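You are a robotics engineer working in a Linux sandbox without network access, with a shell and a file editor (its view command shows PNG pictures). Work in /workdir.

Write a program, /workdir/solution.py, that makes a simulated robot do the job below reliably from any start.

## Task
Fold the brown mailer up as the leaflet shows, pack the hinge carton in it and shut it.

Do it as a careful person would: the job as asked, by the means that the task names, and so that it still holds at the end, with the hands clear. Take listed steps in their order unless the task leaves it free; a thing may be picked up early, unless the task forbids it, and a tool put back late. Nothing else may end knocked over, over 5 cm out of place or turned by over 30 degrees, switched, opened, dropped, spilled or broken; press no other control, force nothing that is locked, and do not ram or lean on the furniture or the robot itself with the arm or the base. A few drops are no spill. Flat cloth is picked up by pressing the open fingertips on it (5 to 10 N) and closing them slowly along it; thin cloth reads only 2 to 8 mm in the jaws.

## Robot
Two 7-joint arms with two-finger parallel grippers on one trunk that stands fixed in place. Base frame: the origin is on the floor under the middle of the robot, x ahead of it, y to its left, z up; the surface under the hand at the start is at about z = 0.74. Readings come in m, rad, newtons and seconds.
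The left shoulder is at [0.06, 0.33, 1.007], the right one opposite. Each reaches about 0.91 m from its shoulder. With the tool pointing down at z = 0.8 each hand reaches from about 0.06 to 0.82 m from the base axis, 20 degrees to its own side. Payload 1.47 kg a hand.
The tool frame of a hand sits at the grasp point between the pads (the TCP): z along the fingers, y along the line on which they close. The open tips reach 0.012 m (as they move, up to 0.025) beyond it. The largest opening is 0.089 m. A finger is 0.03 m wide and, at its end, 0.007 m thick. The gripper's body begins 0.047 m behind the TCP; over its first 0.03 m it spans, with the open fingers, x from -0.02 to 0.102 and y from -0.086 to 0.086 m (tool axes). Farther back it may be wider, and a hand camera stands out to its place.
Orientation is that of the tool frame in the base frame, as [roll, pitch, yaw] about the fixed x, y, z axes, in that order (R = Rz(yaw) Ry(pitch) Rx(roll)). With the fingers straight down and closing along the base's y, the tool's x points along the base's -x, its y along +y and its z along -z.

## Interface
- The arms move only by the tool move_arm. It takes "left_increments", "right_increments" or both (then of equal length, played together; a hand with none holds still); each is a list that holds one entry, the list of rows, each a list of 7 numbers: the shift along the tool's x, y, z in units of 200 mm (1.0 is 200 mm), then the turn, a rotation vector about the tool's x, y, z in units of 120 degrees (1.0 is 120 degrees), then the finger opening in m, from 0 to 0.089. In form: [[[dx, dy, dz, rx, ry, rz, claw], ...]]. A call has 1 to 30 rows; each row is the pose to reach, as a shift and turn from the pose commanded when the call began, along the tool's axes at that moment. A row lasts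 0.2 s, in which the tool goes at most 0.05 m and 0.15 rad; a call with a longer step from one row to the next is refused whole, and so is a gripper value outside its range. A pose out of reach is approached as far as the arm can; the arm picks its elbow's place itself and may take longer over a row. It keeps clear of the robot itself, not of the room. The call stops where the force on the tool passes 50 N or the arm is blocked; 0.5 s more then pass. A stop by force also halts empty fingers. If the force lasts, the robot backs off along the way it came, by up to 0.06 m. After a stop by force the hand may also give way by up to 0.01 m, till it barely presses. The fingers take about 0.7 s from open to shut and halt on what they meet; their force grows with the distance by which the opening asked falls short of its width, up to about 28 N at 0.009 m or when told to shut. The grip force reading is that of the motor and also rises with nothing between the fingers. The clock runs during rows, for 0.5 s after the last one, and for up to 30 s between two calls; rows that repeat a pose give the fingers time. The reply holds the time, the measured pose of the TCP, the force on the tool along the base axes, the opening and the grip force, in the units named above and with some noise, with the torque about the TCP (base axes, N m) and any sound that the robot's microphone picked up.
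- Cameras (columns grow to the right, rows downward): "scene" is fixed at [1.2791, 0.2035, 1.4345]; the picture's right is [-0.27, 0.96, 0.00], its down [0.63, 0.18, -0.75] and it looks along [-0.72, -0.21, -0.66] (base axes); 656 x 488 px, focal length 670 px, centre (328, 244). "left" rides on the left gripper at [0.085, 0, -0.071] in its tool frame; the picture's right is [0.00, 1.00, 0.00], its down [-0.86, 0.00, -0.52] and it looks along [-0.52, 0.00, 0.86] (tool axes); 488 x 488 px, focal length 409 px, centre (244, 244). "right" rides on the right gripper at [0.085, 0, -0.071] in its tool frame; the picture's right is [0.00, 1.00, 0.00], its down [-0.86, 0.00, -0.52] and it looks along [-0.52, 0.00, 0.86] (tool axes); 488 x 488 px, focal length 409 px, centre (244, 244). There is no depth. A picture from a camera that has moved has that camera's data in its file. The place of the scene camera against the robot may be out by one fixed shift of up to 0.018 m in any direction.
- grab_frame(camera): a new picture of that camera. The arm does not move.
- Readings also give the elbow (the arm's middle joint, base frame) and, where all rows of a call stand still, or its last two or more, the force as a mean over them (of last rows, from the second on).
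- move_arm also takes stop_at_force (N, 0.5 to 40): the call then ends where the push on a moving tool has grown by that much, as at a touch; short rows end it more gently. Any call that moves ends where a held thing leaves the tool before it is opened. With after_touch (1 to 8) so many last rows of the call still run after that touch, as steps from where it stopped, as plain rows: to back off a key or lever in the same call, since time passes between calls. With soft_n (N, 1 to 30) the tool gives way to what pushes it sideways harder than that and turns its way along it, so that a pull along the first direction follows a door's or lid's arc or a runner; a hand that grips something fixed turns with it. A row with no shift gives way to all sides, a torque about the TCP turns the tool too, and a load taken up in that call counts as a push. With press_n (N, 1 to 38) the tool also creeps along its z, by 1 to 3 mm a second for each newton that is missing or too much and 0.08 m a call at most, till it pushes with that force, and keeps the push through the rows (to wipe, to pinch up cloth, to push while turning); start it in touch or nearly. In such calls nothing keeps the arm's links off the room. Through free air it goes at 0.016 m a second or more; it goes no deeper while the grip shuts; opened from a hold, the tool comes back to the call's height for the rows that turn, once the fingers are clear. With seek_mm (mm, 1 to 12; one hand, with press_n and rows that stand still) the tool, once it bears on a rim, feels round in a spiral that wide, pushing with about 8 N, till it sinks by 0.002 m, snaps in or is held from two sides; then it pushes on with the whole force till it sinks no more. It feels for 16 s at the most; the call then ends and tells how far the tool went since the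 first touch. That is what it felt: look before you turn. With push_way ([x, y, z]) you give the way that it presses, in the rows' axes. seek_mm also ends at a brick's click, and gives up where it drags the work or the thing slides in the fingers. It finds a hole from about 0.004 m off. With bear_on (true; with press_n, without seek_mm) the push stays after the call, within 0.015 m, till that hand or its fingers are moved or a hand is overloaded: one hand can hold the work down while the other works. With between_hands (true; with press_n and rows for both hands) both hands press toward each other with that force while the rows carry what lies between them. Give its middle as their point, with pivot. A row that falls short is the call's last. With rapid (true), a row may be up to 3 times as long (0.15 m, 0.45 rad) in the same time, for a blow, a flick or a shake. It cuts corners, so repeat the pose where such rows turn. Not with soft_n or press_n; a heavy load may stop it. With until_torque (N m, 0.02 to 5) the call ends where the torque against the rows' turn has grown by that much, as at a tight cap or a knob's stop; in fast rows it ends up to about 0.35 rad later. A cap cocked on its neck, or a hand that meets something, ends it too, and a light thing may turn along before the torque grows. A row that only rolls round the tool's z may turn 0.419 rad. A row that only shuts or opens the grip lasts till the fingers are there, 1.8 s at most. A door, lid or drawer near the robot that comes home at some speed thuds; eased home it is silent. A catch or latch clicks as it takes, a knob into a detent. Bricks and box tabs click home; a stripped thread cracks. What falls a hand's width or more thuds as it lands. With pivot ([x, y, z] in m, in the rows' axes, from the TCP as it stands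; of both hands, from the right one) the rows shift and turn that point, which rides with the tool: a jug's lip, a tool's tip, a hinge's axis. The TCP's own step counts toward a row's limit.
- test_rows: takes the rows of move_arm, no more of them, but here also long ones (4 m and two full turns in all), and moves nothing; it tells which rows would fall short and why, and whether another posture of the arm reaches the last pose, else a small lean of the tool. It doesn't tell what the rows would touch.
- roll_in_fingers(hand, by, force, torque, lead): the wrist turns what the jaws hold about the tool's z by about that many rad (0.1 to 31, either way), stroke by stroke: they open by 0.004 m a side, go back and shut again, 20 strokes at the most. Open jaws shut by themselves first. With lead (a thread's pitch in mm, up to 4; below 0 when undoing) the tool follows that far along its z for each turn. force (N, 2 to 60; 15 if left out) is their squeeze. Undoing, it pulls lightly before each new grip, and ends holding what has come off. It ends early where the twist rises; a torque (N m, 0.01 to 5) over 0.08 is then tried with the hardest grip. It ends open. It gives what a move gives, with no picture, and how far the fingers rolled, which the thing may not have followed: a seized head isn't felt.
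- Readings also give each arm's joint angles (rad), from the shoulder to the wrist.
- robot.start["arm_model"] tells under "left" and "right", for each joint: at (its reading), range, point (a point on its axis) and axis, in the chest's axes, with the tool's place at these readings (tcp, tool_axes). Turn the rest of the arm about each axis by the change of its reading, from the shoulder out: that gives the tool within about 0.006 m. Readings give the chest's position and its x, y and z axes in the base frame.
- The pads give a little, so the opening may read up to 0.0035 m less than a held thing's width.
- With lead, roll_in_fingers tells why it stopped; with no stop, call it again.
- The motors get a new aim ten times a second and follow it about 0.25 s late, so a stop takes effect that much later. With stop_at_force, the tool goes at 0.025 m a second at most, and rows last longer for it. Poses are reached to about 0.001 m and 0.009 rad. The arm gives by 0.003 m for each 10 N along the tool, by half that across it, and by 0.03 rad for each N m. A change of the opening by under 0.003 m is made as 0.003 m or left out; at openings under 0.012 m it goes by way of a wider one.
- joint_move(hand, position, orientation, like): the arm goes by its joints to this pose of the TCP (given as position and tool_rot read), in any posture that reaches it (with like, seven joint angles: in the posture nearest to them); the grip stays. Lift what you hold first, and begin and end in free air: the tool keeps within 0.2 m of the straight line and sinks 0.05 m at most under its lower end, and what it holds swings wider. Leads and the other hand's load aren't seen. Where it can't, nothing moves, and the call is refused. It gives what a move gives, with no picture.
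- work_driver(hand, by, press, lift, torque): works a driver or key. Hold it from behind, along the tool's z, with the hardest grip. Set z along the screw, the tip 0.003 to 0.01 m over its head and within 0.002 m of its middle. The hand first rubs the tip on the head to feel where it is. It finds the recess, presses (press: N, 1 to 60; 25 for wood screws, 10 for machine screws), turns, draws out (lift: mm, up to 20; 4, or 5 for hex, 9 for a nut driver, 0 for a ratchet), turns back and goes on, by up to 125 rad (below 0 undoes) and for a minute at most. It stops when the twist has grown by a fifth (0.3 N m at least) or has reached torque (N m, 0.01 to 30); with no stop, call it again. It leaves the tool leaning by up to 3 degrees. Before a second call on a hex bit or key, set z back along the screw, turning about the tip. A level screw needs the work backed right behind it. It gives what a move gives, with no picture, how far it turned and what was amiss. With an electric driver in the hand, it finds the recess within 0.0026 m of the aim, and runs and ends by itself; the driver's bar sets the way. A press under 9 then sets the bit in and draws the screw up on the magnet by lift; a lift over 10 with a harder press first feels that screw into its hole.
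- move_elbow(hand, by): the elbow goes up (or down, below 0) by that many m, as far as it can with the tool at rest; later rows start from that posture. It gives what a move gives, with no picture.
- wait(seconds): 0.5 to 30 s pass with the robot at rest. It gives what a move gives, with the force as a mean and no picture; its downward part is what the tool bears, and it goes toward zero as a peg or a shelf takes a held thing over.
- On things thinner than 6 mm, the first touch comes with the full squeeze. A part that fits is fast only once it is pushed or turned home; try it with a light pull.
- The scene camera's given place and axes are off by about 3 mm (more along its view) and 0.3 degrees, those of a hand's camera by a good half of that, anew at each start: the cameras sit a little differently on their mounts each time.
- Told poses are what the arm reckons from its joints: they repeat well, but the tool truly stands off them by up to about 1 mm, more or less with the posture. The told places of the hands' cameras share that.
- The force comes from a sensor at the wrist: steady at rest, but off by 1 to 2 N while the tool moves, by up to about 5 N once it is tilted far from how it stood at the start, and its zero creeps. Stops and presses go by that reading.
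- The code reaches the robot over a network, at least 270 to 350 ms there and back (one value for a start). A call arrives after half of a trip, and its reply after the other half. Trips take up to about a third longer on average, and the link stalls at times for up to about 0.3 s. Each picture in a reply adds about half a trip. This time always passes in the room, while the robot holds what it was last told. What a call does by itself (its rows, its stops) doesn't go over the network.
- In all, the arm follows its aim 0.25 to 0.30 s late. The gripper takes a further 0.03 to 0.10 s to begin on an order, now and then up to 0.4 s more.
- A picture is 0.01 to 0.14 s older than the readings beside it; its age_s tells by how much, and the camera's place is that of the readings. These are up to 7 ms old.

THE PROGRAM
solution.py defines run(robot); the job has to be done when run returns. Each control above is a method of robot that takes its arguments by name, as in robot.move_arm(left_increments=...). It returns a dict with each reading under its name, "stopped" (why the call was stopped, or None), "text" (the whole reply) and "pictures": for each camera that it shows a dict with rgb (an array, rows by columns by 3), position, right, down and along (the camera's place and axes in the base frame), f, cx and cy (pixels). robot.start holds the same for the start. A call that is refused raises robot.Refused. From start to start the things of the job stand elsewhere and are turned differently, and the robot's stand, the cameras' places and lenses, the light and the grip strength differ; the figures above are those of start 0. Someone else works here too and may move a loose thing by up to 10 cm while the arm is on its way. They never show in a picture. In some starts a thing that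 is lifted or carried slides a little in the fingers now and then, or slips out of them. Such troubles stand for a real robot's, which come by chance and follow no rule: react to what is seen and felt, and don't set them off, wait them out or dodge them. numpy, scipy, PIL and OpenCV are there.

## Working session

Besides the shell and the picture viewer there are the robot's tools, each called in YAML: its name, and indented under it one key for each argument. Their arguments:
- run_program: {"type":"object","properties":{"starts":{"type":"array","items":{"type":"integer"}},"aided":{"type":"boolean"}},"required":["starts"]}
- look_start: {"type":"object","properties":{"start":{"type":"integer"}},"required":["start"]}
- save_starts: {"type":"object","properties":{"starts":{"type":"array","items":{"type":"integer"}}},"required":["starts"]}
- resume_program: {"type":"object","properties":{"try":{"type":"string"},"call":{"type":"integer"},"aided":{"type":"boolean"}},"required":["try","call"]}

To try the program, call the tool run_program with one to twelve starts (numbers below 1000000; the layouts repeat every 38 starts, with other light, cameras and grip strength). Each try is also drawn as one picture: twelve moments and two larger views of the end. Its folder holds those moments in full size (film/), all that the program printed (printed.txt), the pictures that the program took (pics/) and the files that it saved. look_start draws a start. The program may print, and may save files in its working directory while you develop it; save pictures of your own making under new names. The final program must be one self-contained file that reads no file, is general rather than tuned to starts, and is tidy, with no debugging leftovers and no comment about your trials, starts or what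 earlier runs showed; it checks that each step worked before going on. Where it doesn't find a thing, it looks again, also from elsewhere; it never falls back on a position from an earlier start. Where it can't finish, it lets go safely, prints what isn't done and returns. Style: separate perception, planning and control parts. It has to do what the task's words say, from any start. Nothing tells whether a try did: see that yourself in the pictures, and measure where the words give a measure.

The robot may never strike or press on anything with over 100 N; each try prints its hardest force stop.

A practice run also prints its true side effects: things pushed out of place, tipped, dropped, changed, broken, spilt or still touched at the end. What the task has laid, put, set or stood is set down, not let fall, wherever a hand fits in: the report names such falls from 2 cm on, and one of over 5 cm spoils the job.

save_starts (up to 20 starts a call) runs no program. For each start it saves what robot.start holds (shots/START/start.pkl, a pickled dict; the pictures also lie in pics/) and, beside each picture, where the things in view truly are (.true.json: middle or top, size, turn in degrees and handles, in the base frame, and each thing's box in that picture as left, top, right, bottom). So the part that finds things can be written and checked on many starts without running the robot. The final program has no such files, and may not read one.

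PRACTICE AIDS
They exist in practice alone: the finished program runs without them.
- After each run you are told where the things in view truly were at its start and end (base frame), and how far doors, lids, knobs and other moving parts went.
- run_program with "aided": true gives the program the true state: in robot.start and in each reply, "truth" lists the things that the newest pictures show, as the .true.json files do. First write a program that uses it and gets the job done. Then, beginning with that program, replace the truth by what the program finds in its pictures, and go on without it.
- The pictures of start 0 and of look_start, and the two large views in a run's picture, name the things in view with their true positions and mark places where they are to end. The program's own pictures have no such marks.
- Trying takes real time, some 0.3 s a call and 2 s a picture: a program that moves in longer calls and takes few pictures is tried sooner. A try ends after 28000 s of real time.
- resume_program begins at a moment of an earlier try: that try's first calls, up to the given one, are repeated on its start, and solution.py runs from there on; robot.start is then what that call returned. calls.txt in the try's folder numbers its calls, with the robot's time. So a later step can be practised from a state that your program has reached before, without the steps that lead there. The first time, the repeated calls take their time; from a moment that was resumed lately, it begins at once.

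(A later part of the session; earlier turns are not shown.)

```bash
cd /workdir && cat src/e_strokes.py src/f_planner.py
```

```text
# ----------------------------------------------------------------------------------------------
# Planning, first part: the strokes of the fingers, as stops in the mailer's frame.
# ----------------------------------------------------------------------------------------------

JAW = 45.0
TIP_CORNERS = np.array([(sx * (8 + 7 * cos(t)), sy * PAD, 7 * sin(t) - 7)
                        for sx in (1, -1) for sy in (1, -1) for t in steps(0, 90, 15)]
                       + [(sx * 8.5, sy * 13, -8) for sx in (1, -1) for sy in (1, -1)])


def leaning(toward, lean):
    """The z axis of a tool whose top leans toward a level direction."""
    return -cos(lean) * Z - sin(lean) * unit(toward)


def drawn_back(one, distance, opening=None):
    return one[0] @ shift(-distance * Z), one[1] if opening is None else opening


def raised(one, height, opening=None):
    return shift(height * Z) @ one[0], one[1] if opening is None else opening


def edge_at(point, way, lean, x, opening, offset):
    """Jaws that close along `way` and lean toward it; `offset` from their middle, the tip is at `point`."""
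    rotation = axes(leaning(way, lean), x)
    return stop(point, rotation[:, 2], x, opening, (0, np.sign(rotation[:, 1] @ way) * offset, 0))


def poke(point, normal, z, x):
    """Shut fingers that touch a face with this outward normal, their middle over `point`."""
    depth = -(TIP_CORNERS @ (axes(z, x).T @ normal)).min()
    return stop(point + depth * normal, z, x)


def pin(point, toward, lean, x):
    """Shut fingers just over a spot of flat card on which they are to lean."""
    return poke(np.array([*point, CARD + 1.5]), Z, leaning(toward, lean), x)


def wall_grip(end, place=30.0, lean=25.0, flip=1):
    """Jaws shut on the front wall, near one end and leaning away from the other."""
    return stop(np.array([end * place, HALF_WIDTH, 18]), leaning(end * X, lean), flip * end * X, CARD)[0], 0.0


def front_blade(place, flip, y, z, lean=0.0):
    return edge_at(np.array([place, y, z]), Y, lean, flip * X, 0.0, -PAD)


def pry(stop_at, root, length, give):
    """Lifts the edge of a flat panel by friction, far enough that it stays off the table afterwards."""
    radius = length - give
    return ([stop_at(root + radius * cos(angle), radius * sin(angle) - 1) for angle in (*steps(0, 24, 2.5), *steps(29, 70, 5))]
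            + [stop_at(root + length * cos(angle) + gap, length * sin(angle)) for angle, gap in ((60, 3), (45, 8), (30, 16))])


def front_stroke(place, flip, root=HALF_WIDTH):
    """Slips under the raised edge of the front wall and pushes the wall well past upright."""
    def under(angle):
        return front_blade(place, flip, root + 44 * cos(angle), CARD / 2 + 44 * sin(angle),
                           np.interp(angle, [15, 45], [30, 45]))

    entry = [front_blade(place, flip, root + out, up, 30)
             for out, up in ((64, 26), (60, 9), (54, 8.5), (51, 8.5), (48, 8.5), (45.5, 8.5))]
    angles = (*steps(10, 50, 5), *steps(57, 146, 7), 146, 146, *steps(132, 62, 14))
    return entry + [under(angle) for angle in angles] + [raised(under(62), 90)]


def floor_tilt(grip):
    """Swings the floor up about the back wall's crease by the grip on the front wall."""
    return [(turn(X, angle, (0, -HALF_WIDTH, CARD / 2)) @ turn(X, -0.29 * angle, (0, HALF_WIDTH, CARD / 2)) @ grip[0],
             grip[1]) for angle in steps(0, 76, 5)]


def back_hook(mailer, place, flip, angle, load=1.0, gap=0.0):
    """Open jaws over the end of the tuck, with the back wall at this angle."""
    lid = mailer.angles['lid'] + load * np.interp(angle - mailer.angles['back'], [0, 45], [0, 8])
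    panel = mailer.copy({'back': angle, 'lid': lid, 'tuck': 0.27 * lid}).panel('tuck')
    end = apply(panel, (place, TUCK_END, 0))
    point = end - (1.4 + gap) * Y - 20 * Z if panel[1, 1] > 0 else end + 20 * panel[:3, 1] + Y
    return edge_at(point, -Y, 7, flip * X, JAW, JAW / 2)


def back_stroke(mailer, place, flip):
    """Hooks the end of the tuck and draws the back wall, with the lid on it, well past upright."""
    begin = mailer.angles['back']
    entry = back_hook(mailer, place, flip, begin, gap=20)
    leave = back_hook(mailer, place, flip, 72, 0, 12)
    return ([raised(entry, 70), entry]
            + [back_hook(mailer, place, flip, angle) for angle in (*steps(begin, 140, 5), 140)]
            + [back_hook(mailer, place, flip, angle, 0) for angle in steps(134, 72, 8)]
            + [leave, raised(leave, 70)])


def ear_poke(mailer, wall, end, angle, gap=0.0):
    side = 1 if wall == 'front' else -1
    sway = np.interp(angle, [0, 20, 60, 90, 120, 157], [0, 14, 10, 2, -3, -6]) if wall == 'back' else 0
    panel = mailer.panel(wall, mailer.angles[wall] + sway)
    out, inward, up = end * X, panel[:3, 2], side * panel[:3, 1]
    along, normal = cos(angle) * out + sin(angle) * inward, sin(angle) * out - cos(angle) * inward
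    if wall == 'back':
        marks = [0, 60, 90, 120, 157]
        z = -unit(Z + np.interp(angle, marks, [0.72, 0.72, 0.68, 0.5, 0.3]) * out
                  + np.interp(angle, marks, [-0.1, 0.3, 0.45, 0.48, 0.5]) * Y)
    else:
        z = -unit(up + np.interp(angle, [100, 157], [0.45, 0.3]) * out)
    point = (apply(panel, (end * EAR_HINGE, side * HALF_WIDTH, CARD / 2)) + 23 * up
             + np.interp(angle, [0, 90, 146], [33, 31, 33]) * along + (CARD / 2 + gap) * normal)
    return poke(point, normal, z, out)


def ear_stroke(mailer, wall, end):
    """Pushes an ear nearly flat against its wall, so that it springs back to square."""
    begin = max(0.0, mailer.angles[wall + ' ear', end] - 10)
    entry, leave = ear_poke(mailer, wall, end, begin, 8), ear_poke(mailer, wall, end, 75, 4)
    angles = (*steps(begin, 157, 9), 157, *steps(145, 85, 15))
    return ([drawn_back(entry, 110), entry] + [ear_poke(mailer, wall, end, angle) for angle in angles]
            + [leave, drawn_back(leave, 110)])


def side_jaw(end, point, lean=0.0):
    """Open jaws with the back of the finger that is nearer to the box at `point`."""
    return edge_at(np.asarray(point, float), end * X, lean, Y, JAW, -JAW / 2 - PAD)


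def side_lift(end, offset=0.0):
    """Slips under the raised edge of a side and pushes the outer wall upright."""
    stroke = [side_jaw(end, (end * (SIDE_END + 14 + offset), 22, 12))]
    for angle in steps(6.5, 98, 5):
        radius = np.interp(angle, [6, 15, 25], [105, 100, 95])
        point = end * (HALF_LENGTH + offset + radius * cos(angle)), 22, radius * sin(angle)
        stroke.append(side_jaw(end, point, np.interp(angle, [6, 27, 85, 98], [5, 42, 42, 35])))
    return stroke


def side_roll(end, offset=0.0):
    """Rolls the inner wall over and down with one finger while the other comes to back the outer wall."""
    stroke, way = [], end * X
    for roll in steps(28, 180, 8):
        angles = {('outer', end): 90, ('top', end): roll / 2, ('inner', end): roll / 2}
        panel = Mailer(0, 0, 0, angles).panel(('inner', end))
        lean = np.interp(roll, [20, 90, 135, 180], [35, 25, 14, 0])
        point = apply(panel, (end * (INNER_HINGE + np.interp(roll, [20, 90, 140], [38, 36, 33])),
                              np.interp(roll, [20, 90], [22, 8]), 0))
        if roll < 90 + lean:
            point = point + PAD * (cos(lean) * way - sin(lean) * Z)
        opening = JAW if roll < 90 else min(JAW, (HALF_LENGTH + CARD / 2 - point @ way) / cos(lean))
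        stroke.append(edge_at(point + offset * way, way, lean, Y, opening, -opening / 2))
    return stroke


def tuck_grip(mailer, end, angle, flip):
    """Jaws shut on the tuck from one side."""
    panel = mailer.panel('tuck', angle)
    return stop(apply(panel, (end * 50, TUCK_HINGE - 26, CARD / 2)), -end * X, flip * panel[:3, 1], CARD)[0], 0.0


def wing_jaw(mailer, end, angle, rise, flip, gap=0.0):
    """Open jaws from the side: one finger is on the wing, the other behind the lid."""
    panel = mailer.panel('lid')
    out, up, inward = end * X, -panel[:3, 1], panel[:3, 2]
    point = (apply(panel, (end * WING_HINGE, LID_HINGE - 42, CARD / 2))
             + np.interp(angle, [0, 90, 160], [33, 32, 30]) * (cos(angle) * out + sin(angle) * inward)
             + (CARD / 2 + gap) * (sin(angle) * out - cos(angle) * inward) - PAD * (angle < 90) * inward)
    opening = JAW if angle < 100 else min(JAW, (point - panel[:3, 3]) @ inward)
    z = -cos(rise) * out - sin(rise) * up
    rotation = axes(z, flip * up)
    corner = (8 * flip, np.sign(rotation[:, 1] @ inward) * opening / 2, -7) - 7 * rotation.T @ out
    return stop(point, z, flip * up, opening, corner)


def wing_stroke(mailer, end, rise, flip):
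    """Pushes a wing round and pinches it nearly flat against the lid, so that it springs back to square."""
    begin = max(0.0, mailer.angles['wing', end] - 15)
    entry, leave = wing_jaw(mailer, end, begin, rise, flip, 9), wing_jaw(mailer, end, 70, rise, flip, 6)
    angles = (*steps(begin, 162, 9), 162, 162, *steps(150, 80, 14))
    return ([drawn_back(entry, 70), entry] + [wing_jaw(mailer, end, angle, rise, flip) for angle in angles]
            + [leave, drawn_back(leave, 70)])


# ----------------------------------------------------------------------------------------------
# Planning, second part: what the arms can reach and what they have to keep clear of.
# A rating of 1 or more means room enough, and one under 0 a collision.
# ----------------------------------------------------------------------------------------------

class Block:
    """A box-shaped thing in the room."""

    def __init__(self, frame, size):
        self.frame, self.half = frame, np.asarray(size, float) / 2

    def distance(self, points):
        excess = abs(apply(inverse(self.frame), points)) - self.half
        return np.linalg.norm(np.maximum(excess, 0), axis=1) + np.minimum(excess.max(axis=1), 0)


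def gripper_balls(frame, opening):
    """Balls (x, y, z, radius) that roughly fill the gripper; the fingers come first."""
    tip, half = finger_reach(opening), opening / 2
    balls = [(0, side * (half + out), tip - back, radius)
             for out, back, radius in ((4, 10, 10), (7, 30, 13), (25, 64, 22)) for side in (1, -1)]
    balls += [(5, 25, -75, 30), (5, -25, -75, 30), (0, 0, -125, 45), (0, 0, -185, 45), (0, 0, -247, 46),
              (-36, 0, -99, 24), (55, 0, -90, 14), (93, 0, -80, 28)]
    balls = np.array(balls, float)
    return np.column_stack([apply(frame, balls[:, :3]), balls[:, 3]])


def arm_balls(kinematics, joints, opening):
    tool, points, _ = kinematics.forward(joints)
    links = [np.column_stack([np.linspace(first, last, count), np.full(count, radius)])
             for first, last, count, radius in ((points[1], points[3], 5, 58), (points[3], points[4], 8, 50),
                                                (points[4], apply(tool, (0, 0, -247)), 3, 48))]
    return np.vstack([gripper_balls(tool, opening), *links])


def gap_between(balls, others):
    distances = np.linalg.norm(balls[:, None, :3] - others[None, :, :3], axis=2)
    return (distances - balls[:, 3:] - others[:, 3]).min()


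def card_balls(mailer):
    rims = [np.linspace(rim, np.roll(rim, 1, axis=0), 4, endpoint=False).reshape(-1, 3)
            for rim in map(mailer.outline, PANELS)]
    points = np.vstack(rims)
    return np.column_stack([points, np.full(len(points), CARD)])


def thinned(stops):
    """The stops that differ enough to be worth a check."""
    kept = [stops[0]]
    for one in stops[1:-1]:
        step = inverse(kept[-1][0]) @ one[0]
        if np.linalg.norm(step[:3, 3]) > 30 or np.trace(step[:3, :3]) < 1 + 2 * cos(9):
            kept.append(one)
    return kept + stops[1:][-1:]


def best(options, rate):
    """The first option with room enough, or else the one with the most room."""
    rated = []
    for option in options:
        rated.append((rate(option), option))
        if rated[-1][0] >= 1:
            break
    rating, option = max(rated, key=lambda pair: pair[0])
    if rating < 0:
        raise Trouble('there is no room for the arms')
    return option


class Planner:
    def __init__(self, arms, things):
        self.arms, self.things = arms, things

    def body(self, hand):
        return arm_balls(self.arms.kinematics[hand], self.arms.joints(hand), self.arms.opening(hand))

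    def room(self, balls, ignore=()):
        """The least gap between balls and the things on the table."""
        return min([(block.distance(balls[:, :3]) - balls[:, 3]).min()
                    for name, block in self.things.items() if name not in ignore], default=np.inf)

    def sweep(self, hand, stops, onward=False, ignore=()):
        """Rates one arm on its way along stops, and gives the balls that it fills at each."""
        kinematics, stops = self.arms.kinematics[hand], thinned(stops)
        frames = [frame for frame, _ in stops]
        track = kinematics.follow(self.arms.joints(hand), frames) if onward else kinematics.track(frames)
        if track is None:
            return -np.inf, None
        bodies = [arm_balls(kinematics, joints, opening) for joints, (_, opening) in zip(track, stops)]
        lowest = min((body[4:, 2] - body[4:, 3]).min() for body in bodies) - TABLE
        return min((kinematics.margin(track) - 0.08) / 0.22, kinematics.slack(track) / 20, (lowest + 2) / 6,
                   self.room(np.vstack(bodies), ignore) / 25), bodies

    def rate(self, hand, stops, other=None, ignore=()):
        """Rates a stroke while the other arm fills the balls `other`."""
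        rating, bodies = self.sweep(hand, stops, ignore=ignore)
        if rating < 0 or other is None:
            return rating
        return min(rating, (gap_between(np.vstack(bodies), other) + 5) / 20)

    @staticmethod
    def slide(mailer, station):
        """Places of the mailer on its way to a station: it goes away from the leaflet before it turns."""
        turning = wrap(station.yaw - mailer.yaw)
        way = np.hypot(station.x - mailer.x, station.y - mailer.y)
        places = []
        for share in steps(0, 1, 1 / max(2, way / 15, abs(turning) / 4)):
            along, about = min(1, share / 0.4), max(0, (share - 0.2) / 0.8)
            places.append(Mailer(mailer.x + along * (station.x - mailer.x), mailer.y + along * (station.y - mailer.y),
                                 mailer.yaw + about * turning, mailer.angles))
        return places

    def rate_slide(self, hand, grip, mailer, station, then=(), onward=True):
        """Rates sliding the mailer to a station by a grip, and gives the balls that the arm fills last."""
        places = self.slide(mailer, station)
        stops = [(place.frame @ grip[0], grip[1]) for place in places] + moved(station.frame, then)
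        rating, bodies = self.sweep(hand, stops, onward)
        if rating < 0:
            return rating, None
        gaps = [self.room(card_balls(place)) for place in places[::2] + [station]]
        return min(rating, gaps[-1] / 15, 1 + (min(gaps) - min(gaps[0] - 2, 15)) / 15), bodies[-1]

    def stations(self, mailer, here=True):
        """Places for the mailer clear of the leaflet, with its lid toward the robot; the likeliest first."""
        if here:
            yield mailer
        y = self.things['leaflet'].frame[1, 3] + 372
        offsets = [(dx, dy, turning) for dx in (0, -40, 40) for dy in (0, 20) for turning in (0, -15, 15, -30, 30)]
        for dx, dy, turning in sorted(offsets, key=lambda one: abs(one[0]) / 35 + one[1] / 11 + abs(one[2]) / 15):
            yield Mailer(480 + dx, y + dy, -90 + turning, mailer.angles)

    def route(self, hand, goal, mailer, ignore=()):
        """Joints by way of which an arm gets to the joints `goal` without touching anything."""
        kinematics, begin = self.arms.kinematics[hand], self.arms.joints(hand)
        others = np.vstack([self.body(other_hand(hand)), card_balls(mailer)])

        def lifted(joints):
            tool = kinematics.forward(joints)[0]
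            return kinematics.solve(shift(max(40, TABLE + 330 - tool[2, 3]) * Z) @ tool, joints)[0]

        def gaps(joints):
            body = arm_balls(kinematics, joints, self.arms.opening(hand))
            return [self.room(body, ignore), gap_between(body, others), (body[:, 2] - body[:, 3]).min() - TABLE]

        needed = np.minimum(30, np.minimum(gaps(begin), gaps(goal)) - 3)

        def rate(route):
            along = [gaps(joints) for first, last in zip([begin, *route], route)
                     for joints in np.linspace(first, last, 4 + int(abs(last - first).max() / 0.15))]
            return 1 + ((np.min(along, axis=0) - needed) / np.maximum(needed, 10)).min()

        rest = kinematics.track([rest_pose(hand)])[0]
        out, into = lifted(begin), lifted(goal)
        return best([[goal], [out, goal], [into, goal], [out, into, goal], [rest, goal], [out, rest, into, goal]], rate)


def other_hand(hand):
    return HANDS[hand == 'left']


def rest_pose(hand):
    return pose(axes(-Z, X), (400, 380 if hand == 'left' else -380, TABLE + 370))
```

```bash
cd /workdir && cat src/g_job.py dev/aid.py dev/e11.py
```

```text
# ----------------------------------------------------------------------------------------------
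# Control. With the lid toward the robot, each hand works on the end of the mailer on its side
# while the other holds the front wall.
# ----------------------------------------------------------------------------------------------

WORKER = {1: 'right', -1: 'left'}


class Job:
    def __init__(self, arms, eyes):
        self.arms, self.eyes = arms, eyes
        self.mailer, things = eyes.survey()
        self.planner = Planner(arms, things)
        self.grips = {}

    # Moves that all steps share. Their stops are in the mailer's frame.

    def look(self):
        self.mailer = self.eyes.mailer(self.mailer)

    def placed(self, stops):
        return moved(self.mailer.frame, stops)

    def travel(self, hand, stops, ignore=()):
        """Takes a free hand to the first of these stops (base frame) in a posture that suits them all."""
        kinematics = self.arms.kinematics[hand]
        track = kinematics.track([frame for frame, _ in thinned(stops)])
        if track is None:
            raise Trouble('the hand cannot get there')
        if abs(stops[0][1] - self.arms.told[hand][1]) > 3:
            self.arms.play(hand, [(self.arms.told[hand][0], stops[0][1])])
        for joints in self.planner.route(hand, track[0], self.mailer, ignore):
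            frame = stops[0][0] if np.array_equal(joints, track[0]) else kinematics.forward(joints)[0]
            self.arms.jump(hand, frame, joints)

    def reach(self, hand, stops):
        self.travel(hand, self.placed(stops))

    def stroke(self, hand, stops, **options):
        self.arms.move(hand, self.placed(stops), **options)

    def where(self, hand):
        """The told stop of a hand, in the mailer's frame."""
        return inverse(self.mailer.frame) @ self.arms.told[hand][0], self.arms.told[hand][1]

    def push(self, hand):
        return self.mailer.frame[:3, :3].T @ self.arms.force(hand)

    def bear_on(self, hand, spot, force):
        self.reach(hand, [raised(spot, 110), spot])
        self.stroke(hand, [raised(spot, 12), spot])
        self.arms.bear(hand, force)

    def ease_off(self, hand):
        here = inverse(self.mailer.frame) @ self.arms.tool(hand), self.arms.told[hand][1]
        self.stroke(hand, [here, here, raised(here, 12), raised(here, 120)])

    def take_hold(self, hand, grip, then=()):
        """Grips the front wall, which may lean outward."""
        aside = shift(30 * cos(self.mailer.angles['front']) * Y)
        opening = 24.0 if self.grips else 44.0
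        entry = [(aside @ drawn_back(grip, distance)[0], opening) for distance in (120, 50, 0)]
        self.travel(hand, self.placed(entry) + list(then))
        self.stroke(hand, entry[1:] + [(grip[0], opening * share) for share in (0.7, 0.45, 0.2, 0, 0)])
        if not 0.3 < self.arms.opening(hand) < 5:
            raise Trouble('the front wall is not in the jaws')
        self.grips[hand] = grip

    def let_go(self, hand):
        del self.grips[hand]
        here = self.where(hand)[0], 20.0 if self.grips else 32.0
        self.stroke(hand, [here] * 3 + [drawn_back(here, 120)])

    def hand_over(self, hand, place=30.0):
        """Has this hand hold the front wall in place of the other."""
        if hand not in self.grips:
            self.take_hold(hand, wall_grip(1 if hand == WORKER[1] else -1, place))
        if other_hand(hand) in self.grips:
            self.let_go(other_hand(hand))

    def slide_to(self, station):
        if station is not self.mailer:
            (hand, grip), = self.grips.items()
            stops = [(place.frame @ grip[0], grip[1]) for place in self.planner.slide(self.mailer, station)]
            self.arms.move(hand, stops)
            self.mailer = station
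            self.look()

    def set_up(self, hand, strokes):
        """Slides the mailer to where the hand has room for one of these strokes, and says for which."""
        holder = other_hand(hand)

        def rate(option):
            station, variant = option
            rating, body = self.planner.rate_slide(holder, self.grips[holder], self.mailer, station)
            return min(rating, self.planner.rate(hand, moved(station.frame, strokes[variant]), body))

        station, variant = best(itertools.product(self.planner.stations(self.mailer), strokes), rate)
        self.slide_to(station)
        return variant

    def feel_edge(self, hand, stop_at, way, reach, force, stiffness):
        """Presses a fingertip on an edge that lies about `reach` out along `way`.

        Gives how far out the edge truly lies, and by how much the two arms give under the force.
        """
        def out(frame):
            return apply(inverse(self.mailer.frame), frame[:3, 3]) @ way

        self.stroke(hand, [stop_at(reach + 13, 20), stop_at(reach + 13, 5), stop_at(reach + 12, -1)])
        free, holder = self.push(hand) @ way, out(self.arms.tool(other_hand(hand)))
        reach -= force / stiffness
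        for _ in range(6):
            self.stroke(hand, [stop_at(reach, -1)], stride=4)
            felt = self.push(hand) @ way - free
            if abs(felt - force) < 0.15 * force:
                give = (out(self.arms.tool(hand)) - out(self.arms.told[hand][0])
                        + holder - out(self.arms.tool(other_hand(hand))))
                return reach + give, give
            reach -= np.clip((force - felt) / stiffness, -4, 5)
        raise Trouble('the edge of the card is not where it was seen')

    # The steps of the leaflet.

    def fold_front(self):
        def whole(place, flip):
            return [front_blade(place, flip, 115, 110), front_blade(place, flip, 110, 0)] + front_stroke(place, flip)

        place, flip = best(itertools.product((30, -30), (1, -1)),
                           lambda option: self.planner.rate('left', self.placed(whole(*option))))
        swept = np.vstack(self.planner.sweep('left', self.placed(whole(place, flip)))[1])
        spots = [pin((place, -15), bearing(toward), lean, bearing(toward + roll))
                 for lean, rolls in ((20, (0, 90, -90)), (33, (90, -90)), (45, (90, -90)))
                 for toward in (-90, -125, -155) for roll in rolls]
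        spot = best(spots, lambda one: self.planner.rate('right', self.placed([raised(one, 110), one]), swept))
        self.reach('left', whole(place, flip))
        self.bear_on('right', spot, 26)
        blade = functools.partial(front_blade, place, flip)
        edge, give = self.feel_edge('left', blade, Y, HALF_WIDTH + WALL, 14, 1.8)
        self.stroke('left', pry(blade, edge - WALL, WALL, give))
        self.stroke('left', front_stroke(place, flip, edge - WALL))
        self.ease_off('right')
        self.look()

    def break_back(self):
        """Starts the back wall's crease: the wall is pinned and the floor swung up."""
        spots = [pin((55, -75), bearing(toward), 42, bearing(toward + roll)) for toward in (-30, -55) for roll in (-90, 90)]
        grips = [wall_grip(-1, 30, lean, flip) for lean in (10, 30) for flip in (-1, 1)]

        def rate(option):
            station, grip = option
            rating, body = self.planner.rate_slide('left', grip, self.mailer, station, floor_tilt(grip), False)
            return min(rating, rate_spot(station, spots[0], body))

        def rate_spot(station, spot, body):
            return self.planner.rate('right', moved(station.frame, [raised(spot, 110), spot]), body)

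        station, grip = best(itertools.product(self.planner.stations(self.mailer, False), grips), rate)
        self.travel('right', [(rest_pose('right'), 0.0)])
        self.take_hold('left', grip, [(place.frame @ grip[0], 0.0) for place in self.planner.slide(self.mailer, station)]
                       + moved(station.frame, floor_tilt(grip)))
        self.slide_to(station)
        tilt = floor_tilt(grip)
        self.bear_on('right', spots[0], 24)
        self.stroke('left', tilt + tilt[:5:-2] + [tilt[6]])
        self.ease_off('right')
        self.stroke('left', tilt[5::-1])
        self.look()

    def fold_back(self):
        spots = [pin((122, 10), X, 45, roll * Y) for roll in (1, -1)]

        def rate(option):
            station, flip, spot = option
            rating, _ = self.planner.rate_slide('left', self.grips['left'], self.mailer, station)
            pinning, bodies = self.planner.sweep('right', moved(station.frame, [raised(spot, 110), spot]))
            if min(rating, pinning) < 0:
                return -1
            stroke = moved(station.frame, back_stroke(self.mailer, 35, flip))
            return min(rating, pinning, self.planner.rate('left', stroke, bodies[-1]))

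        station, flip, spot = best(itertools.product(self.planner.stations(self.mailer), (-1,), spots), rate)
        self.slide_to(station)
        self.bear_on('right', spot, 18)
        self.let_go('left')
        stroke = back_stroke(self.mailer, 35, flip)
        self.reach('left', stroke)
        self.stroke('left', stroke[1:])
        self.look()
        self.take_hold('left', wall_grip(-1))
        self.ease_off('right')

    def fold_ear(self, wall, end):
        hand = WORKER[end]
        self.hand_over(other_hand(hand))
        self.set_up(hand, {0: ear_stroke(self.mailer, wall, end)})
        stroke = ear_stroke(self.mailer, wall, end)
        self.reach(hand, stroke)
        self.stroke(hand, stroke[1:])
        self.look()

    def roll_side(self, end):
        hand = WORKER[end]
        self.hand_over(other_hand(hand))
        whole = [side_jaw(end, (end * (SIDE_END + 12), 22, 90))] + side_lift(end) + side_roll(end)
        self.set_up(hand, {0: whole})
        self.reach(hand, whole)
        jaw = lambda u, z: side_jaw(end, (end * u, 22, z))
        edge, give = self.feel_edge(hand, jaw, end * X, SIDE_END, 6, 0.9)
        offset = edge - SIDE_END
        self.stroke(hand, pry(jaw, HALF_LENGTH + offset, SIDE_END - HALF_LENGTH, give))
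        self.stroke(hand, side_lift(end, offset))
        roll = side_roll(end, offset)
        self.stroke(hand, roll + [(roll[-1][0], 0.0)] * 3)
        loose = roll[-1][0], 24.0
        self.stroke(hand, [loose] * 3 + [raised(loose, 110)])
        self.look()


# ---------------- practice helpers
import pickle, json, time
np.set_printoptions(precision=1,suppress=True,linewidth=200)
TN={'front wall':'front','back wall':'back','lid':'lid','tuck flap':'tuck'}
for e_,w_ in ((1,'left'),(-1,'right')):
    for a_,b_ in (('front ear','front ear'),('back ear','back ear'),('outer wall','outer'),('wall top','top'),('inner wall','inner'),('lid wing','wing')): TN[w_+' '+a_]=(b_,e_)
def short(n): return n if isinstance(n,str) else ''.join(w[0] for w in n[0].split())+('+' if n[1]>0 else '-')
def show(m): return '(%.1f %.1f %.1f) '%(m.x,m.y,m.yaw)+' '.join('%s=%.0f'%(short(k),v) for k,v in m.angles.items() if abs(v)>2.5)
def from_truth(things,old=None):
    T={t['name'].replace('brown mailer ',''):t for t in things}
    m=old.copy() if old else Mailer(0,0,0)
    for k,t in T.items():
        if k in TN: m.angles[TN[k]]=t['now']
    m.tilt=None
    if 'brown mailer' in T:
        t=T['brown mailer']; m.x,m.y,m.yaw=t['centre'][0]*1000,t['centre'][1]*1000,wrap(t['yaw']+180); m.tilt=t['tilt']
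    m.T=T
    return m
def true_things(T,m):
    l=T.get('mailer leaflet',{'centre':[0.62,-0.154,0.873],'yaw':180}); c=T.get('hinge carton')
    out={'leaflet':Block(shift((l['centre'][0]*1e3,l['centre'][1]*1e3+12,873))@turn(Z,wrap(l['yaw'],180))@turn(X,31.8),(420,6,312))}
    if c: out['carton']=Block(shift(np.array(c['centre'])*1e3)@turn(Z,c['yaw']),(100,50,26))
    return out
class TrueEyes:
    def __init__(s,robot,arms): s.r=robot; s.a=arms
    def truth(s,cams=('scene',)):
        return sum((s.r.grab_frame(camera=c).get('truth',[]) for c in cams),[])
    def survey(s):
        m=from_truth(s.truth(('scene','left','right'))); print('survey',show(m)); return m,true_things(m.T,m)
    def mailer(s,old,tag=''):
        m=from_truth(s.truth(),old); print('  see',tag,'t=%.0f'%s.a.reply['clock'],'tilt',m.tilt,show(m)); return m
class LoudArms(Arms):
    job=None; loud=True
    def st(s,h):
        m=s.job.mailer; I=inverse(m.frame); T=s.tool(h); g=s.opening(h); txt=s.reply['text']; extra=''
        for w in ('short','click','thud','crack'):
            if w in txt: extra+=' ['+txt[max(0,txt.find(w)-40):txt.find(w)+40].replace('\n',' ')+']'
        return '%s%s F%s g%.1f'%(h[0],apply(I@T,(0,0,finger_reach(g))),I[:3,:3]@s.force(h),g)+(' STOP '+s.reply['stopped'][:80] if s.reply['stopped'] else '')+extra
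    def play(s,h,rows,**o):
        r=Arms.play(s,h,rows,**o)
        if s.loud or r or 'short' in s.reply['text'] or 'click' in s.reply['text']:
            a=s.now(); d=' '.join('%s=%.0f'%(short(k),v) for k,v in a.angles.items() if abs(v-s.last.get(k,0))>1.5); s.last|={k:v for k,v in a.angles.items() if abs(v-s.last.get(k,0))>1.5}
            I=inverse(s.job.mailer.frame); print('   %.0f'%s.reply['clock'],s.st(h),'box',apply(I,a.frame[:3,3])[:2],'%.0f t%s'%(wrap(a.yaw-s.job.mailer.yaw),a.tilt),d)
        return r
    last={}
    def now(s): return from_truth(s.reply.get('truth',[]),s.job.mailer)
def practice(robot,start=24,grips=None):
    if 'arm_model' not in robot.start:
        robot.start['arm_model']=pickle.load(open('/workdir/shots/%d/start.pkl'%start,'rb'))['arm_model']
    arms=LoudArms(robot); job=Job(arms,TrueEyes(robot,arms)); arms.job=job
    for h in (grips or ()):
        arms.told[h]=(arms.told[h][0],0.0); job.grips[h]=job.where(h)
    return job
def do(job,name,*args,loud=False):
    job.arms.loud=loud; t=time.process_time(); print('--',name,args); getattr(job,name)(*args); print('   cpu %.1f'%(time.process_time()-t))
def chunks(job,hand,stops,n):
    for a in range(0,len(stops),n): job.stroke(hand,stops[a:a+n])
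def run(robot):
    j=practice(robot)
    do(j,'fold_front')
    do(j,'break_back'); do(j,'fold_back',loud=1)
    for e in (1,-1):
        for w in ('back','front'): do(j,'fold_ear',w,e)
    do(j,'roll_side',-1,loud=1)
```

```bash
cd /workdir && cat runs/027_start24/calls.txt | tail -40; ls runs/027_start24 runs; cat dev/ops.py; cat dev/fake.py
```

```text
45 110.7 s joint_move
46 115.9 s joint_move
47 122.8 s move_arm
48 125.7 s move_arm
49 126.0 s grab_frame
50 128.5 s joint_move
51 132.2 s move_arm
52 134.4 s move_arm
53 136.5 s move_arm
54 136.8 s grab_frame
55 140.0 s joint_move
56 146.9 s move_arm
57 148.2 s move_arm
58 148.5 s grab_frame
59 150.2 s joint_move
60 157.1 s move_arm
61 158.4 s move_arm
62 158.7 s grab_frame
63 160.4 s move_arm
64 161.7 s joint_move
65 165.2 s move_arm
66 167.8 s move_arm
67 169.2 s move_arm
68 171.8 s joint_move
69 178.7 s move_arm
70 180.7 s move_arm
71 181.0 s grab_frame
72 182.8 s joint_move
73 189.7 s move_arm
74 191.1 s move_arm
75 191.4 s grab_frame
76 193.1 s move_arm
77 195.7 s joint_move
78 197.4 s move_arm
79 199.3 s move_arm
80 200.3 s move_arm
81 201.4 s move_arm
82 202.5 s move_arm
83 203.6 s move_arm
84 204.7 s move_arm
runs:
003_start24
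004_start24
005_start24
006_start24
007_start24
008_start24
009_start24
010_start24
011_start24
012_start24
013_start24
014_start24
015_start24
016_start24
017_start24
018_start24
019_start24
020_start24
021_start24
022_start24
023_start24
024_start24
025_start24
026_start24
027_start24

runs/027_start24:
calls.txt
film
film.png
pics
printed.txt
solution.py
def leaning(toward, lean):
    """tool z for a tool whose top leans by `lean` toward the horizontal way `toward`"""
    return -cos(lean)*Z - sin(lean)*unit(toward)
def blade(point, way, lean, flip):
    """closed fingers, flat side facing -way, top leaning toward +way; leading lower edge at point"""
    x=flip*np.cross(way,Z)
    R=axes(leaning(way,lean),x); side=-np.sign(R[:,1]@way)
    return stop(np.asarray(point,float),R[:,2],x,0.0,(0,side*PAD,0))
def tip_of(a,h,m,way=None):
    T=inverse(m.frame)@a.tool(h); s=0 if way is None else -np.sign(T[:3,1]@way)*PAD
    return apply(T,(0,s,finger_reach(a.told[h][1])))
def pin(D,h,m,point,toward,lean,x,force,g=0.0):
    a=D.a; z=leaning(toward,lean)
    S=lambda d:moved(m.frame,[stop(np.array(point,float)+d*Z,z,x,g)])[0]
    a.jump(h,S(150)[0]); a.move(h,[S(20),S(8+10*sin(lean))]); a.bear(h,force); print('pin',D.st(h,m))
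def unpin(D,h,up=120,out=(0,0,0)):
    a=D.a; T,g=a.told[h]; a.move(h,[(shift(30*Z)@T,g),(shift(up*Z+np.array(out))@T,g)]); a.settle(h)
def touch_edge(D,h,m,way,side,reach,flip,force):
    a=D.a
    S=lambda r,z:moved(m.frame,[blade(way*r+side+z*Z,way,0,flip)])[0]
    a.jump(h,S(reach+12,150)[0]); a.move(h,[S(reach+12,20),S(reach+12,6),S(reach+11,-1)])
    f0=a.force(h); print('down',D.st(h,m))
    r=reach-force/2.0
    for k in range(3):
        a.move(h,[S(r,-1)],stride=4)
        f=(m.frame[:3,:3]@way)@(a.force(h)-f0); edge=tip_of(a,h,m,way)@way
        print('touch %.1f %.1f %.1f'%(r,edge,f),D.st(h,m))
        if abs(f-force)<0.2*force: break
        r-=np.clip((force-f)/1.8,-4,5)
    return edge,edge-r,f
def fold_front(D,w,m,flip,tops=(138,)):
    a=D.a; U=30*X
    edge,give,f=touch_edge(D,w,m,Y,U,102.3,flip,13)
    root=edge-50.8; soft=give/f
    def S(y,z,lean): return moved(m.frame,[blade(U+Y*(root+y)+Z*z,Y,lean,flip)])[0]
    def P(th,r,lean,lead=0): return S(r*cos(th+lead)+1.5*sin(th),1.5+r*sin(th+lead)-1.5*cos(th),lean)
    path=[S(50.8*cos(t)-give*np.interp(t,[0,25,40],[1,1,0.8]),-1+50.8*sin(t),0) for t in steps(0,39,3)]
    a.move(w,path); print(D.st(w,m)); D.see('F39')
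    a.move(w,[P(t,44,np.interp(t,[42,62],[0,45]),4) for t in steps(42,62,2.5)]); print(D.st(w,m)); D.see('F62')
    cur=64
    for top in tops:
        path=[P(t,43,45,3.5) for t in steps(cur,top,4)]
        a.move(w,path+path[-1:]); print(D.st(w,m)); D.see('Ftop')
        path=[P(t,43,45) for t in steps(top,60,8)]; cur=60
        a.move(w,path); D.see('Frest')
    a.move(w,[(shift(100*Z)@path[-1][0],0)])
def grip_wall(D,h,m,u,lean,x,low=15,toward=None):
    a=D.a; z=leaning(X*np.sign(u) if toward is None else toward,lean)
    S=lambda d,g:moved(m.frame,[(shift(-d*z)@stop(np.array([u,HALF_WIDTH,low]),z,x,3)[0],g)])[0]
    a.jump(h,S(130,40)[0]); a.move(h,[S(120,40),S(80,40),S(50,40),S(0,40)]); print('around',D.st(h,m))
    a.move(h,[S(0,g) for g in (30,20,10,0,0,0)]); print('grip',D.st(h,m))
def carry(D,h,m,goal):
    a=D.a; T,g=a.told[h]; rel=inverse(m.frame)@T; path=[]
    dy=wrap(goal.yaw-m.yaw)
    for t in steps(0,1,0.04):
        s=min(1,t/0.5); r=max(0,(t-0.2)/0.8)
        path.append((Mailer(m.x+(goal.x-m.x)*s,m.y+(goal.y-m.y)*s,m.yaw+dy*r).frame@rel,g))
    a.move(h,path); print('carried',D.st(h,goal))
def let_go(D,h,g=36,back=130):
    a=D.a; T,_=a.told[h]
    a.move(h,[(T,g)]*4+[(T@shift(-back*Z),g)]); a.settle(h)
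def hook(point, way, lean, flip, g):
    """open fingers; the inner tip edge of the finger on the +way side at point"""
    x=flip*np.cross(way,Z)
    R=axes(leaning(way,lean),x); side=np.sign(R[:,1]@way)
    return stop(np.asarray(point,float),R[:,2],x,g,(0,side*g/2,0))
def hook_tip(a,h,m,way):
    T=inverse(m.frame)@a.tool(h); g=a.opening(h)
    return apply(T,(0,np.sign(T[:3,1]@way)*g/2,finger_reach(g)))
def chain_end(b):
    lid=np.interp(b,[0,17,35],[0,16,11]); tuck=0.27*lid
    m=Mailer(0,0,0,{'back':b,'lid':lid,'tuck':tuck})
    return apply(m.panel('tuck'),(0,TUCK_END,0)), b+lid+tuck
def tilt_floor(D,h,m,top=76,lag=22):
    a=D.a; T,g=a.told[h]; F=m.frame; rel=inverse(F)@T
    path=[(F@turn(X,t,(0,-HALF_WIDTH,1.5))@turn(X,-lag*t/top,(0,HALF_WIDTH,1.5))@rel,g) for t in steps(0,top,4)]
    a.move(h,path[:7]); print(D.st(h,m)); D.see('tilt24')
    a.move(h,path[7:]); print(D.st(h,m)); D.see('tilt')
    return path
def push_back(D,w,m,tops=(137,),U=-35,g=44):
    a=D.a; b0=m.angles['back']
    def P(b,out=0,load=1):
        lid=m.angles['lid']+load*np.interp(b-b0,[0,45],[0,8])
        c=m.copy({'back':b,'lid':lid,'tuck':0.27*lid}); e=apply(c.panel('tuck'),(U,TUCK_END,0)); d=b+1.27*lid
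        p=e+np.array([0,1-2.4-out,-20]) if d<90 else e-20*np.array([0,-cos(d),sin(d)])+Y
        return moved(m.frame,[hook(p,-Y,7,-1,g)])[0]
    s=P(b0,20); a.jump(w,shift(70*Z)@s[0]); a.move(w,[(shift(50*Z)@s[0],g),s])
    cur=b0
    for top in tops:
        a.move(w,[P(t) for t in steps(cur,top,4)]+[P(top)]); print(top,D.st(w,m),end=' '); D.see('')
        cur=top
    a.move(w,[P(t,0,0) for t in steps(cur,72,6)]+[P(72,12,0)]); D.see('back')
    a.move(w,[(shift((0,0,50))@a.told[w][0],g)]); D.see('free')
TIPPTS=np.array([(sx*(8+7*cos(t)),sy*PAD,-7+7*sin(t)) for sx in (1,-1) for sy in (1,-1) for t in steps(0,90,15)]+[(sx*8.5,sy*13,-8) for sx in (1,-1) for sy in (1,-1)])
def poke(point,normal,z,x):
    """closed fingers touching the face with this outward normal, their middle over point"""
    R=axes(z,x); depth=-(TIPPTS@(R.T@normal)).min()
    return stop(point+depth*normal,z,x)
def ear_stop(m,wall,end,phi,gap=0.0):
    side=1 if wall=='front' else -1
    sway=np.interp(phi,[0,20,60,90,120,157],[0,14,10,2,-3,-6]) if wall=='back' else 0
    W=m.panel(wall,m.angles[wall]+sway); out=end*X; inward=W[:3,2]; up=side*W[:3,1]
    hinge=apply(W,(end*EAR_HINGE,side*HALF_WIDTH,CARD/2))
    along=cos(phi)*out+sin(phi)*inward; normal=sin(phi)*out-cos(phi)*inward
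    if wall=='back':
        k=[0,60,90,120,157]
        z=-unit(Z+np.interp(phi,k,[0.72,0.72,0.68,0.5,0.3])*out+np.interp(phi,k,[-0.1,0.3,0.45,0.48,0.5])*Y); x=out
    else:
        z=-unit(up+np.interp(phi,[100,157],[0.45,0.3])*out); x=out
    return poke(hinge+np.interp(phi,[0,90,146],[33,31,33])*along+23*up+(CARD/2+gap)*normal,normal,z,x)
def wall_grip(end,g=3,u=42,lean=25):
    z=leaning(end*X,lean)
    return stop(np.array([end*u,HALF_WIDTH,18]),z,end*X,3)[0],g
def hold_wall(D,h,m,end):
    a=D.a; T=m.frame@wall_grip(end)[0]
    off=shift(m.frame[:3,1]*5)
    S=lambda d,g:(T@shift(-d*Z),g)
    a.jump(h,S(140,40)[0]); a.move(h,[S(130,44),S(90,44),(off@S(50,44)[0],44),(off@S(0,44)[0],44)])
    a.move(h,[S(0,g) for g in (30,20,10,0,0,0)]); print('hold',D.st(h,m))
def fold_ear(D,w,m,wall,end,tops=(146,),jump=True):
    a=D.a; p0=m.angles[wall+' ear',end]
    S=lambda p,gap=0:moved(m.frame,[ear_stop(m,wall,end,p,gap)])[0]
    s=S(p0,8); up=lambda s,d:(s[0]@shift(-d*Z),0)
    if jump: a.jump(w,up(s,120)[0])
    a.move(w,[up(s,100),up(s,60),s]); cur=p0
    for top in tops:
        a.move(w,[S(p) for p in steps(cur,top,7)]+[S(top)]); print(top,D.st(w,m),end=' '); D.see(''); cur=top
    s=S(75,4)
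    a.move(w,[S(p) for p in steps(cur,85,12)]+[s,up(s,100)]); D.see('free')
def jaw(point,way,lean,g,pad=False,x=Y):
    """open fingers closing along way; tip of the finger on the -way side at point (its back edge, or its pad edge)"""
    R=axes(leaning(way,lean),x); side=-np.sign(R[:,1]@way)
    return stop(np.asarray(point,float),R[:,2],x,g,(0,side*(g/2+(0 if pad else PAD)),0))
def jaw_tip(a,h,m,way):
    T=inverse(m.frame)@a.tool(h); g=a.opening(h)
    return apply(T,(0,-np.sign(T[:3,1]@way)*(g/2+PAD),finger_reach(g)))
def side_state(end,o,A=None,B=None):
    bend=np.interp(o,[0,16,35],[0,10.5,7.5])
    return {('outer',end):o,('top',end):bend if A is None else A,('inner',end):bend if B is None else B}
def side_lift(end,V=26,G=46,edge=SIDE_END,give=3.0):
    way=end*X; out=[]
    for o in list(steps(0,24,1.5))+list(steps(27,90,3.5)):
        ang=side_state(end,o); P=Mailer(0,0,0,ang).panel(('inner',end)); slope=sum(ang.values())
        back=np.interp(slope,[45,62,95],[0,5,10])
        p=apply(P,(end*(SIDE_END-back),V,0))+way*(edge-SIDE_END-give*np.interp(o,[0,30,60],[1,1,0.5]))-Z*np.interp(slope,[0,45,62],[1.5,1.5,0])
        out.append((jaw(p,way,np.interp(slope,[42,65,90,105],[0,42,42,35]),G),ang))
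    return out
def side_roll(end,V=26,G=46):
    way=end*X; out=[]
    for b in steps(22,180,7):
        ang=side_state(end,90,b/2,b/2); P=Mailer(0,0,0,ang).panel(('inner',end))
        r=np.interp(b,[20,90,140,180],[38,36,32,33]); lean=np.interp(b,[20,90,135,180],[35,25,14,0])
        p=apply(P,(end*(INNER_HINGE+r),np.interp(b,[20,90],[V,10]),0))
        R=axes(leaning(way,lean),Y); ty=R[:,1]*np.sign(R[:,1]@way)
        if b<90+lean: p=p+PAD*ty
        g=G if b<90 else min(G,(HALF_LENGTH+CARD/2-p@way)/cos(lean))
        out.append((jaw(p,way,lean,g,True),ang))
    return out
def tuck_grip(m,end,angle,flip=1,el=0,g=3):
    P=m.panel('tuck',angle); up=-P[:3,1]
    z=-end*X*cos(el)-up*sin(el)
    return stop(apply(P,(end*50,TUCK_HINGE-26,CARD/2)),z,flip*up,3)[0],g
def wing_stop(m,end,phi,el=32,G=44,gap=0.0):
    L=m.panel('lid'); out=end*X; up=-L[:3,1]; n=L[:3,2]
    r=np.interp(phi,[0,90,160],[34,33,30])
    p=apply(L,(end*WING_HINGE,LID_HINGE-40,CARD/2))+r*(cos(phi)*out+sin(phi)*n)+(CARD/2+gap)*(sin(phi)*out-cos(phi)*n)
    if phi<90: p=p-PAD*n
    depth=(p-apply(L,(0,LID_HINGE,0)))@n
    g=G if phi<100 else min(G,depth)
    z=-out*cos(el)-up*sin(el); R=axes(z,up)
    corner=np.array([8,0,-7])+7*(R.T@-out)+np.array([0,np.sign(R[:,1]@n)*g/2,0])
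    return stop(p,z,up,g,corner),g
def close_stop(lid,tuck,r,lean,g=50):
    P=Mailer(0,0,0,{'back':90,'lid':lid,'tuck':tuck}).panel('tuck'); n=-P[:3,2]
    z=leaning(Y,lean); R=axes(z,Y); d=R.T@-n
    return stop(apply(P,(0,TUCK_HINGE-r,0)),z,Y,g,np.array([np.sign(d[0])*8,0,-7])+7*d)
def side_press(end):
    return stop(np.array([end*(HALF_LENGTH+CARD/2),15,54.2]),leaning(end*X,20),end*X,0,(-5,0,0))
"""offline dry run: a robot that goes exactly where it is told; the mailer does what is expected"""
import sys,glob; sys.path.insert(0,'/workdir')
exec(''.join(open(f).read() for f in sorted(glob.glob('/workdir/src/[a-y]_*.py'))+['/workdir/dev/aid.py']))
class FakeRobot:
    def __init__(s,n):
        s.start=pickle.load(open('/workdir/shots/%d/start.pkl'%n,'rb')); s.n=n
        s.k={h:Kinematics(s.start,h) for h in HANDS}; s.q={h:np.array(s.start[h+'_joint angles']) for h in HANDS}
        s.T={h:s.k[h].forward(s.q[h])[0] for h in HANDS}; s.g={h:88. for h in HANDS}; s.t=0; s.bad=[]; s.jumps=0
    def reply(s):
        r=dict(clock=s.t,stopped=None,text='')
        for h in HANDS:
            r[h+'_position']=s.T[h][:3,3]/1e3; r[h+'_tool_rot']=Rotation.from_matrix(s.T[h][:3,:3]).as_euler('xyz'); r[h+'_joint angles']=s.q[h]
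            r[h+'_opening']=max(s.g[h],2.5)/1e3; r[h+'_contact_force']=np.zeros(3)
        return r
    def move_arm(s,**k):
        for h in HANDS:
            if h+'_increments' in k:
                T0=s.T[h]; rows=k[h+'_increments'][0]
                for r in rows:
                    s.T[h]=T0@pose(Rotation.from_rotvec(np.radians(120*np.array(r[3:6]))).as_matrix(),200*np.array(r[:3])); s.g[h]=r[6]*1e3
                    s.q[h],e=s.k[h].solve(s.T[h],s.q[h])
                    if e>1: s.bad.append((h,round(e)))
        s.t+=0.2*len(rows)+0.9; return s.reply()
    def joint_move(s,hand,position,orientation,like):
        s.T[hand]=pose(Rotation.from_euler('xyz',orientation).as_matrix(),np.array(position)*1e3); s.q[hand]=np.array(like); s.t+=2.2; s.jumps+=1; return s.reply()
class FakeEyes:
    def __init__(s,n):
        th=[]
        for c in ('scene','left','right'):
            d=json.load(open(f'/workdir/shots/{n}/pics/000_{c}.true.json')); th+=d if isinstance(d,list) else d.get('things',d)
        s.m=from_truth(th); s.next={}
    def survey(s): return s.m,true_things(s.m.T,s.m)
    def mailer(s,old,*a): return old.copy()
LOG=[]
_best=best
def best(options,rate):
    seen=[]
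    def r(o):
        seen.append(rate(o)); return seen[-1]
    try: return _best(options,r)
    finally:
        if max(seen)<0.99: LOG.append('%s:%.2f/%d'%(sys._getframe(1).f_code.co_name,max(seen),len(seen)))
def dry(n,steps_):
    r=FakeRobot(n); a=Arms(r); j=Job(a,FakeEyes(n)); j.feel_edge=lambda hand,stop_at,way,reach,force,st:(j.stroke(hand,[stop_at(reach,-1)]),(reach-force/st,force/1.8))[1]
    out=[]; t=time.time(); last=None
    for name,args,after in steps_:
        LOG.clear()
        try: getattr(j,name)(*args)
        except Trouble as e: out.append('%s%s FAILS %s %s'%(name,args,e,LOG)); break
        j.mailer.angles|=after; p=(round(j.mailer.x),round(j.mailer.y),round(j.mailer.yaw))
        if LOG or r.bad or p!=last: out.append('%s%s%s%s%s'%(name,''.join(str(x)[:2] for x in args),p if p!=last else '',LOG or '',r.bad[:2] or '')); r.bad=[]; last=p
    print(n,'t=%.0f jumps %d cpu %.0f'%(r.t,r.jumps,time.time()-t),' '.join(out),flush=True)
STEPS=[('fold_front',(),{'front':76}),('break_back',(),{'back':29,'front':90}),('fold_back',(),{'back':70})]
STEPS+=[('fold_ear',(w,e),{(w+' ear',e):86,'back':60}) for e in (1,-1) for w in ('back','front')]
STEPS+=[('roll_side',(e,),{('outer',e):90,('top',e):90,('inner',e):90,'back':86}) for e in (-1,1)]
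if __name__=='__main__':
    for n in sys.argv[1:]: dry(int(n),STEPS)
```

```bash
cd /workdir && cat runs/027_start24/printed.txt | tail -70
```

```text
survey (566.0 59.0 1.0) 
-- fold_front ()
  see  t=45 tilt 0 (568.0 58.0 1.0) front=71
   cpu 0.4
-- break_back ()
  see  t=74 tilt 0 (480.0 80.0 -120.0) front=90
  see  t=94 tilt 0 (480.0 80.0 -120.0) front=90 back=28
   cpu 4.5
-- fold_back ()
   97 l[-52.8  30.1  18.8] F[0.2 1.  2.6] g2.9 box [-1.4  0.4] 30 t0 front=90 back=28
  see  t=97 tilt 0 (481.0 81.0 -90.0) front=90 back=28
   103 r[121.8  10.1   9.6] F[-0.2  0.   0.1] g0.0 box [0. 0.] 0 t0 
   104 r[122.6   9.9   7.7] F[ 1.4 -1.3 10.9] g0.0 box [0. 0.] 0 t0 
   105 r[122.6   9.8   7.6] F[ 0.9 -2.1 16.4] g0.0 box [0. 0.] 0 t0 
   108 l[-89.1  50.3 121.9] F[-0.2  0.   0. ] g32.0 box [ 0. -1.] 0 t0 front=71
   109 l[-89.4  50.1 123.1] F[-0.3  0.   0.2] g44.7 box [ 0. -1.] 0 t0 
   123 l[ 34.6  54.1 157.9] F[-0.4 -0.1  0.4] g44.7 box [0. 0.] 0 t0 back=115 lid=5 tuck=2
   126 l[  35.2 -103.8  239. ] F[-0.3  0.2  0.2] g44.7 box [0. 0.] 0 t0 back=64 lid=1
  see  t=126 tilt 0 (481.0 81.0 -90.0) front=71 back=64
   132 l[-30.   51.3  18. ] F[0.3 0.9 0.3] g3.1 box [0. 0.] 0 t0 front=90
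   134 r[122.8   9.9 127.5] F[ 0.3  0.2 -0.1] g0.0 box [ 0. -1.] 0 t0 
   cpu 0.7
-- fold_ear ('back', 1)
  see  t=136 tilt 0 (480.0 80.0 -105.0) front=90 back=61
  see  t=148 tilt 0 (480.0 80.0 -105.0) front=90 back=56 be+=78
   cpu 0.3
-- fold_ear ('front', 1)
  see  t=158 tilt 0 (480.0 80.0 -105.0) front=90 back=56 fe+=78 be+=78
   cpu 0.2
-- fold_ear ('back', -1)
  see  t=181 tilt 0 (480.0 80.0 -105.0) front=89 back=54 fe+=78 be+=78 be-=79
   cpu 0.3
-- fold_ear ('front', -1)
  see  t=191 tilt 0 (480.0 80.0 -105.0) front=89 back=54 fe+=78 be+=78 fe-=78 be-=79
   cpu 0.2
-- roll_side (-1,)
   193 l[-156.    27.3  125.2] F[-0.1 -0.   0.2] g45.2 box [ 0. -0.] 0 t0 back=54 fe+=78 be+=78 fe-=78 be-=79
   197 l[-234.8   22.    -1.7] F[-0.1 -0.1  0.1] g45.2 box [ 0. -0.] 0 t0 
   199 l[-218.6   22.    -0.8] F[-2.9  0.4 -0.1] g45.2 box [ 2.2 -0.4] 0 t0 
   200 l[-215.3   22.4   -0.8] F[-3.4  0.3  0. ] g45.5 box [ 2.2 -0.4] 0 t0 i-=2
   201 l[-212.5   22.4   -0.7] F[-3.6  1.   0.3] g45.5 box [ 2.2 -0.4] 0 t0 t-=2
   202 l[-210.1   22.1   -0.9] F[-4.1  0.9  0.2] g45.5 box [ 2.2 -0.4] 1 t0 
   204 l[-208.1   22.3   -1.1] F[-4.3  0.2  0.4] g46.0 box [ 2.2 -0.4] 0 t0 o-=2
   205 l[-206.1   22.3   -0.6] F[-4.7  0.6  0.7] g46.0 box [ 2.2 -0.4] 0 t0 i-=4
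Traceback (most recent call last):
  File "solution.py", line 988, in run
    do(j,'roll_side',-1,loud=1)
    ~~^^^^^^^^^^^^^^^^^^^^^^^^^
  File "solution.py", line 979, in do
    job.arms.loud=loud; t=time.process_time(); print('--',name,args); getattr(job,name)(*args); print('   cpu %.1f'%(time.process_time()-t))
                                                                      ~~~~~~~~~~~~~~~~~^^^^^^^
  File "solution.py", line 914, in roll_side
    edge, give = self.feel_edge(hand, jaw, end * X, SIDE_END, 6, 0.9)
                 ~~~~~~~~~~~~~~^^^^^^^^^^^^^^^^^^^^^^^^^^^^^^^^^^^^^^
  File "solution.py", line 826, in feel_edge
    raise Trouble('the edge of the card is not where it was seen')
<run_path>.Trouble: the edge of the card is not where it was seen
```

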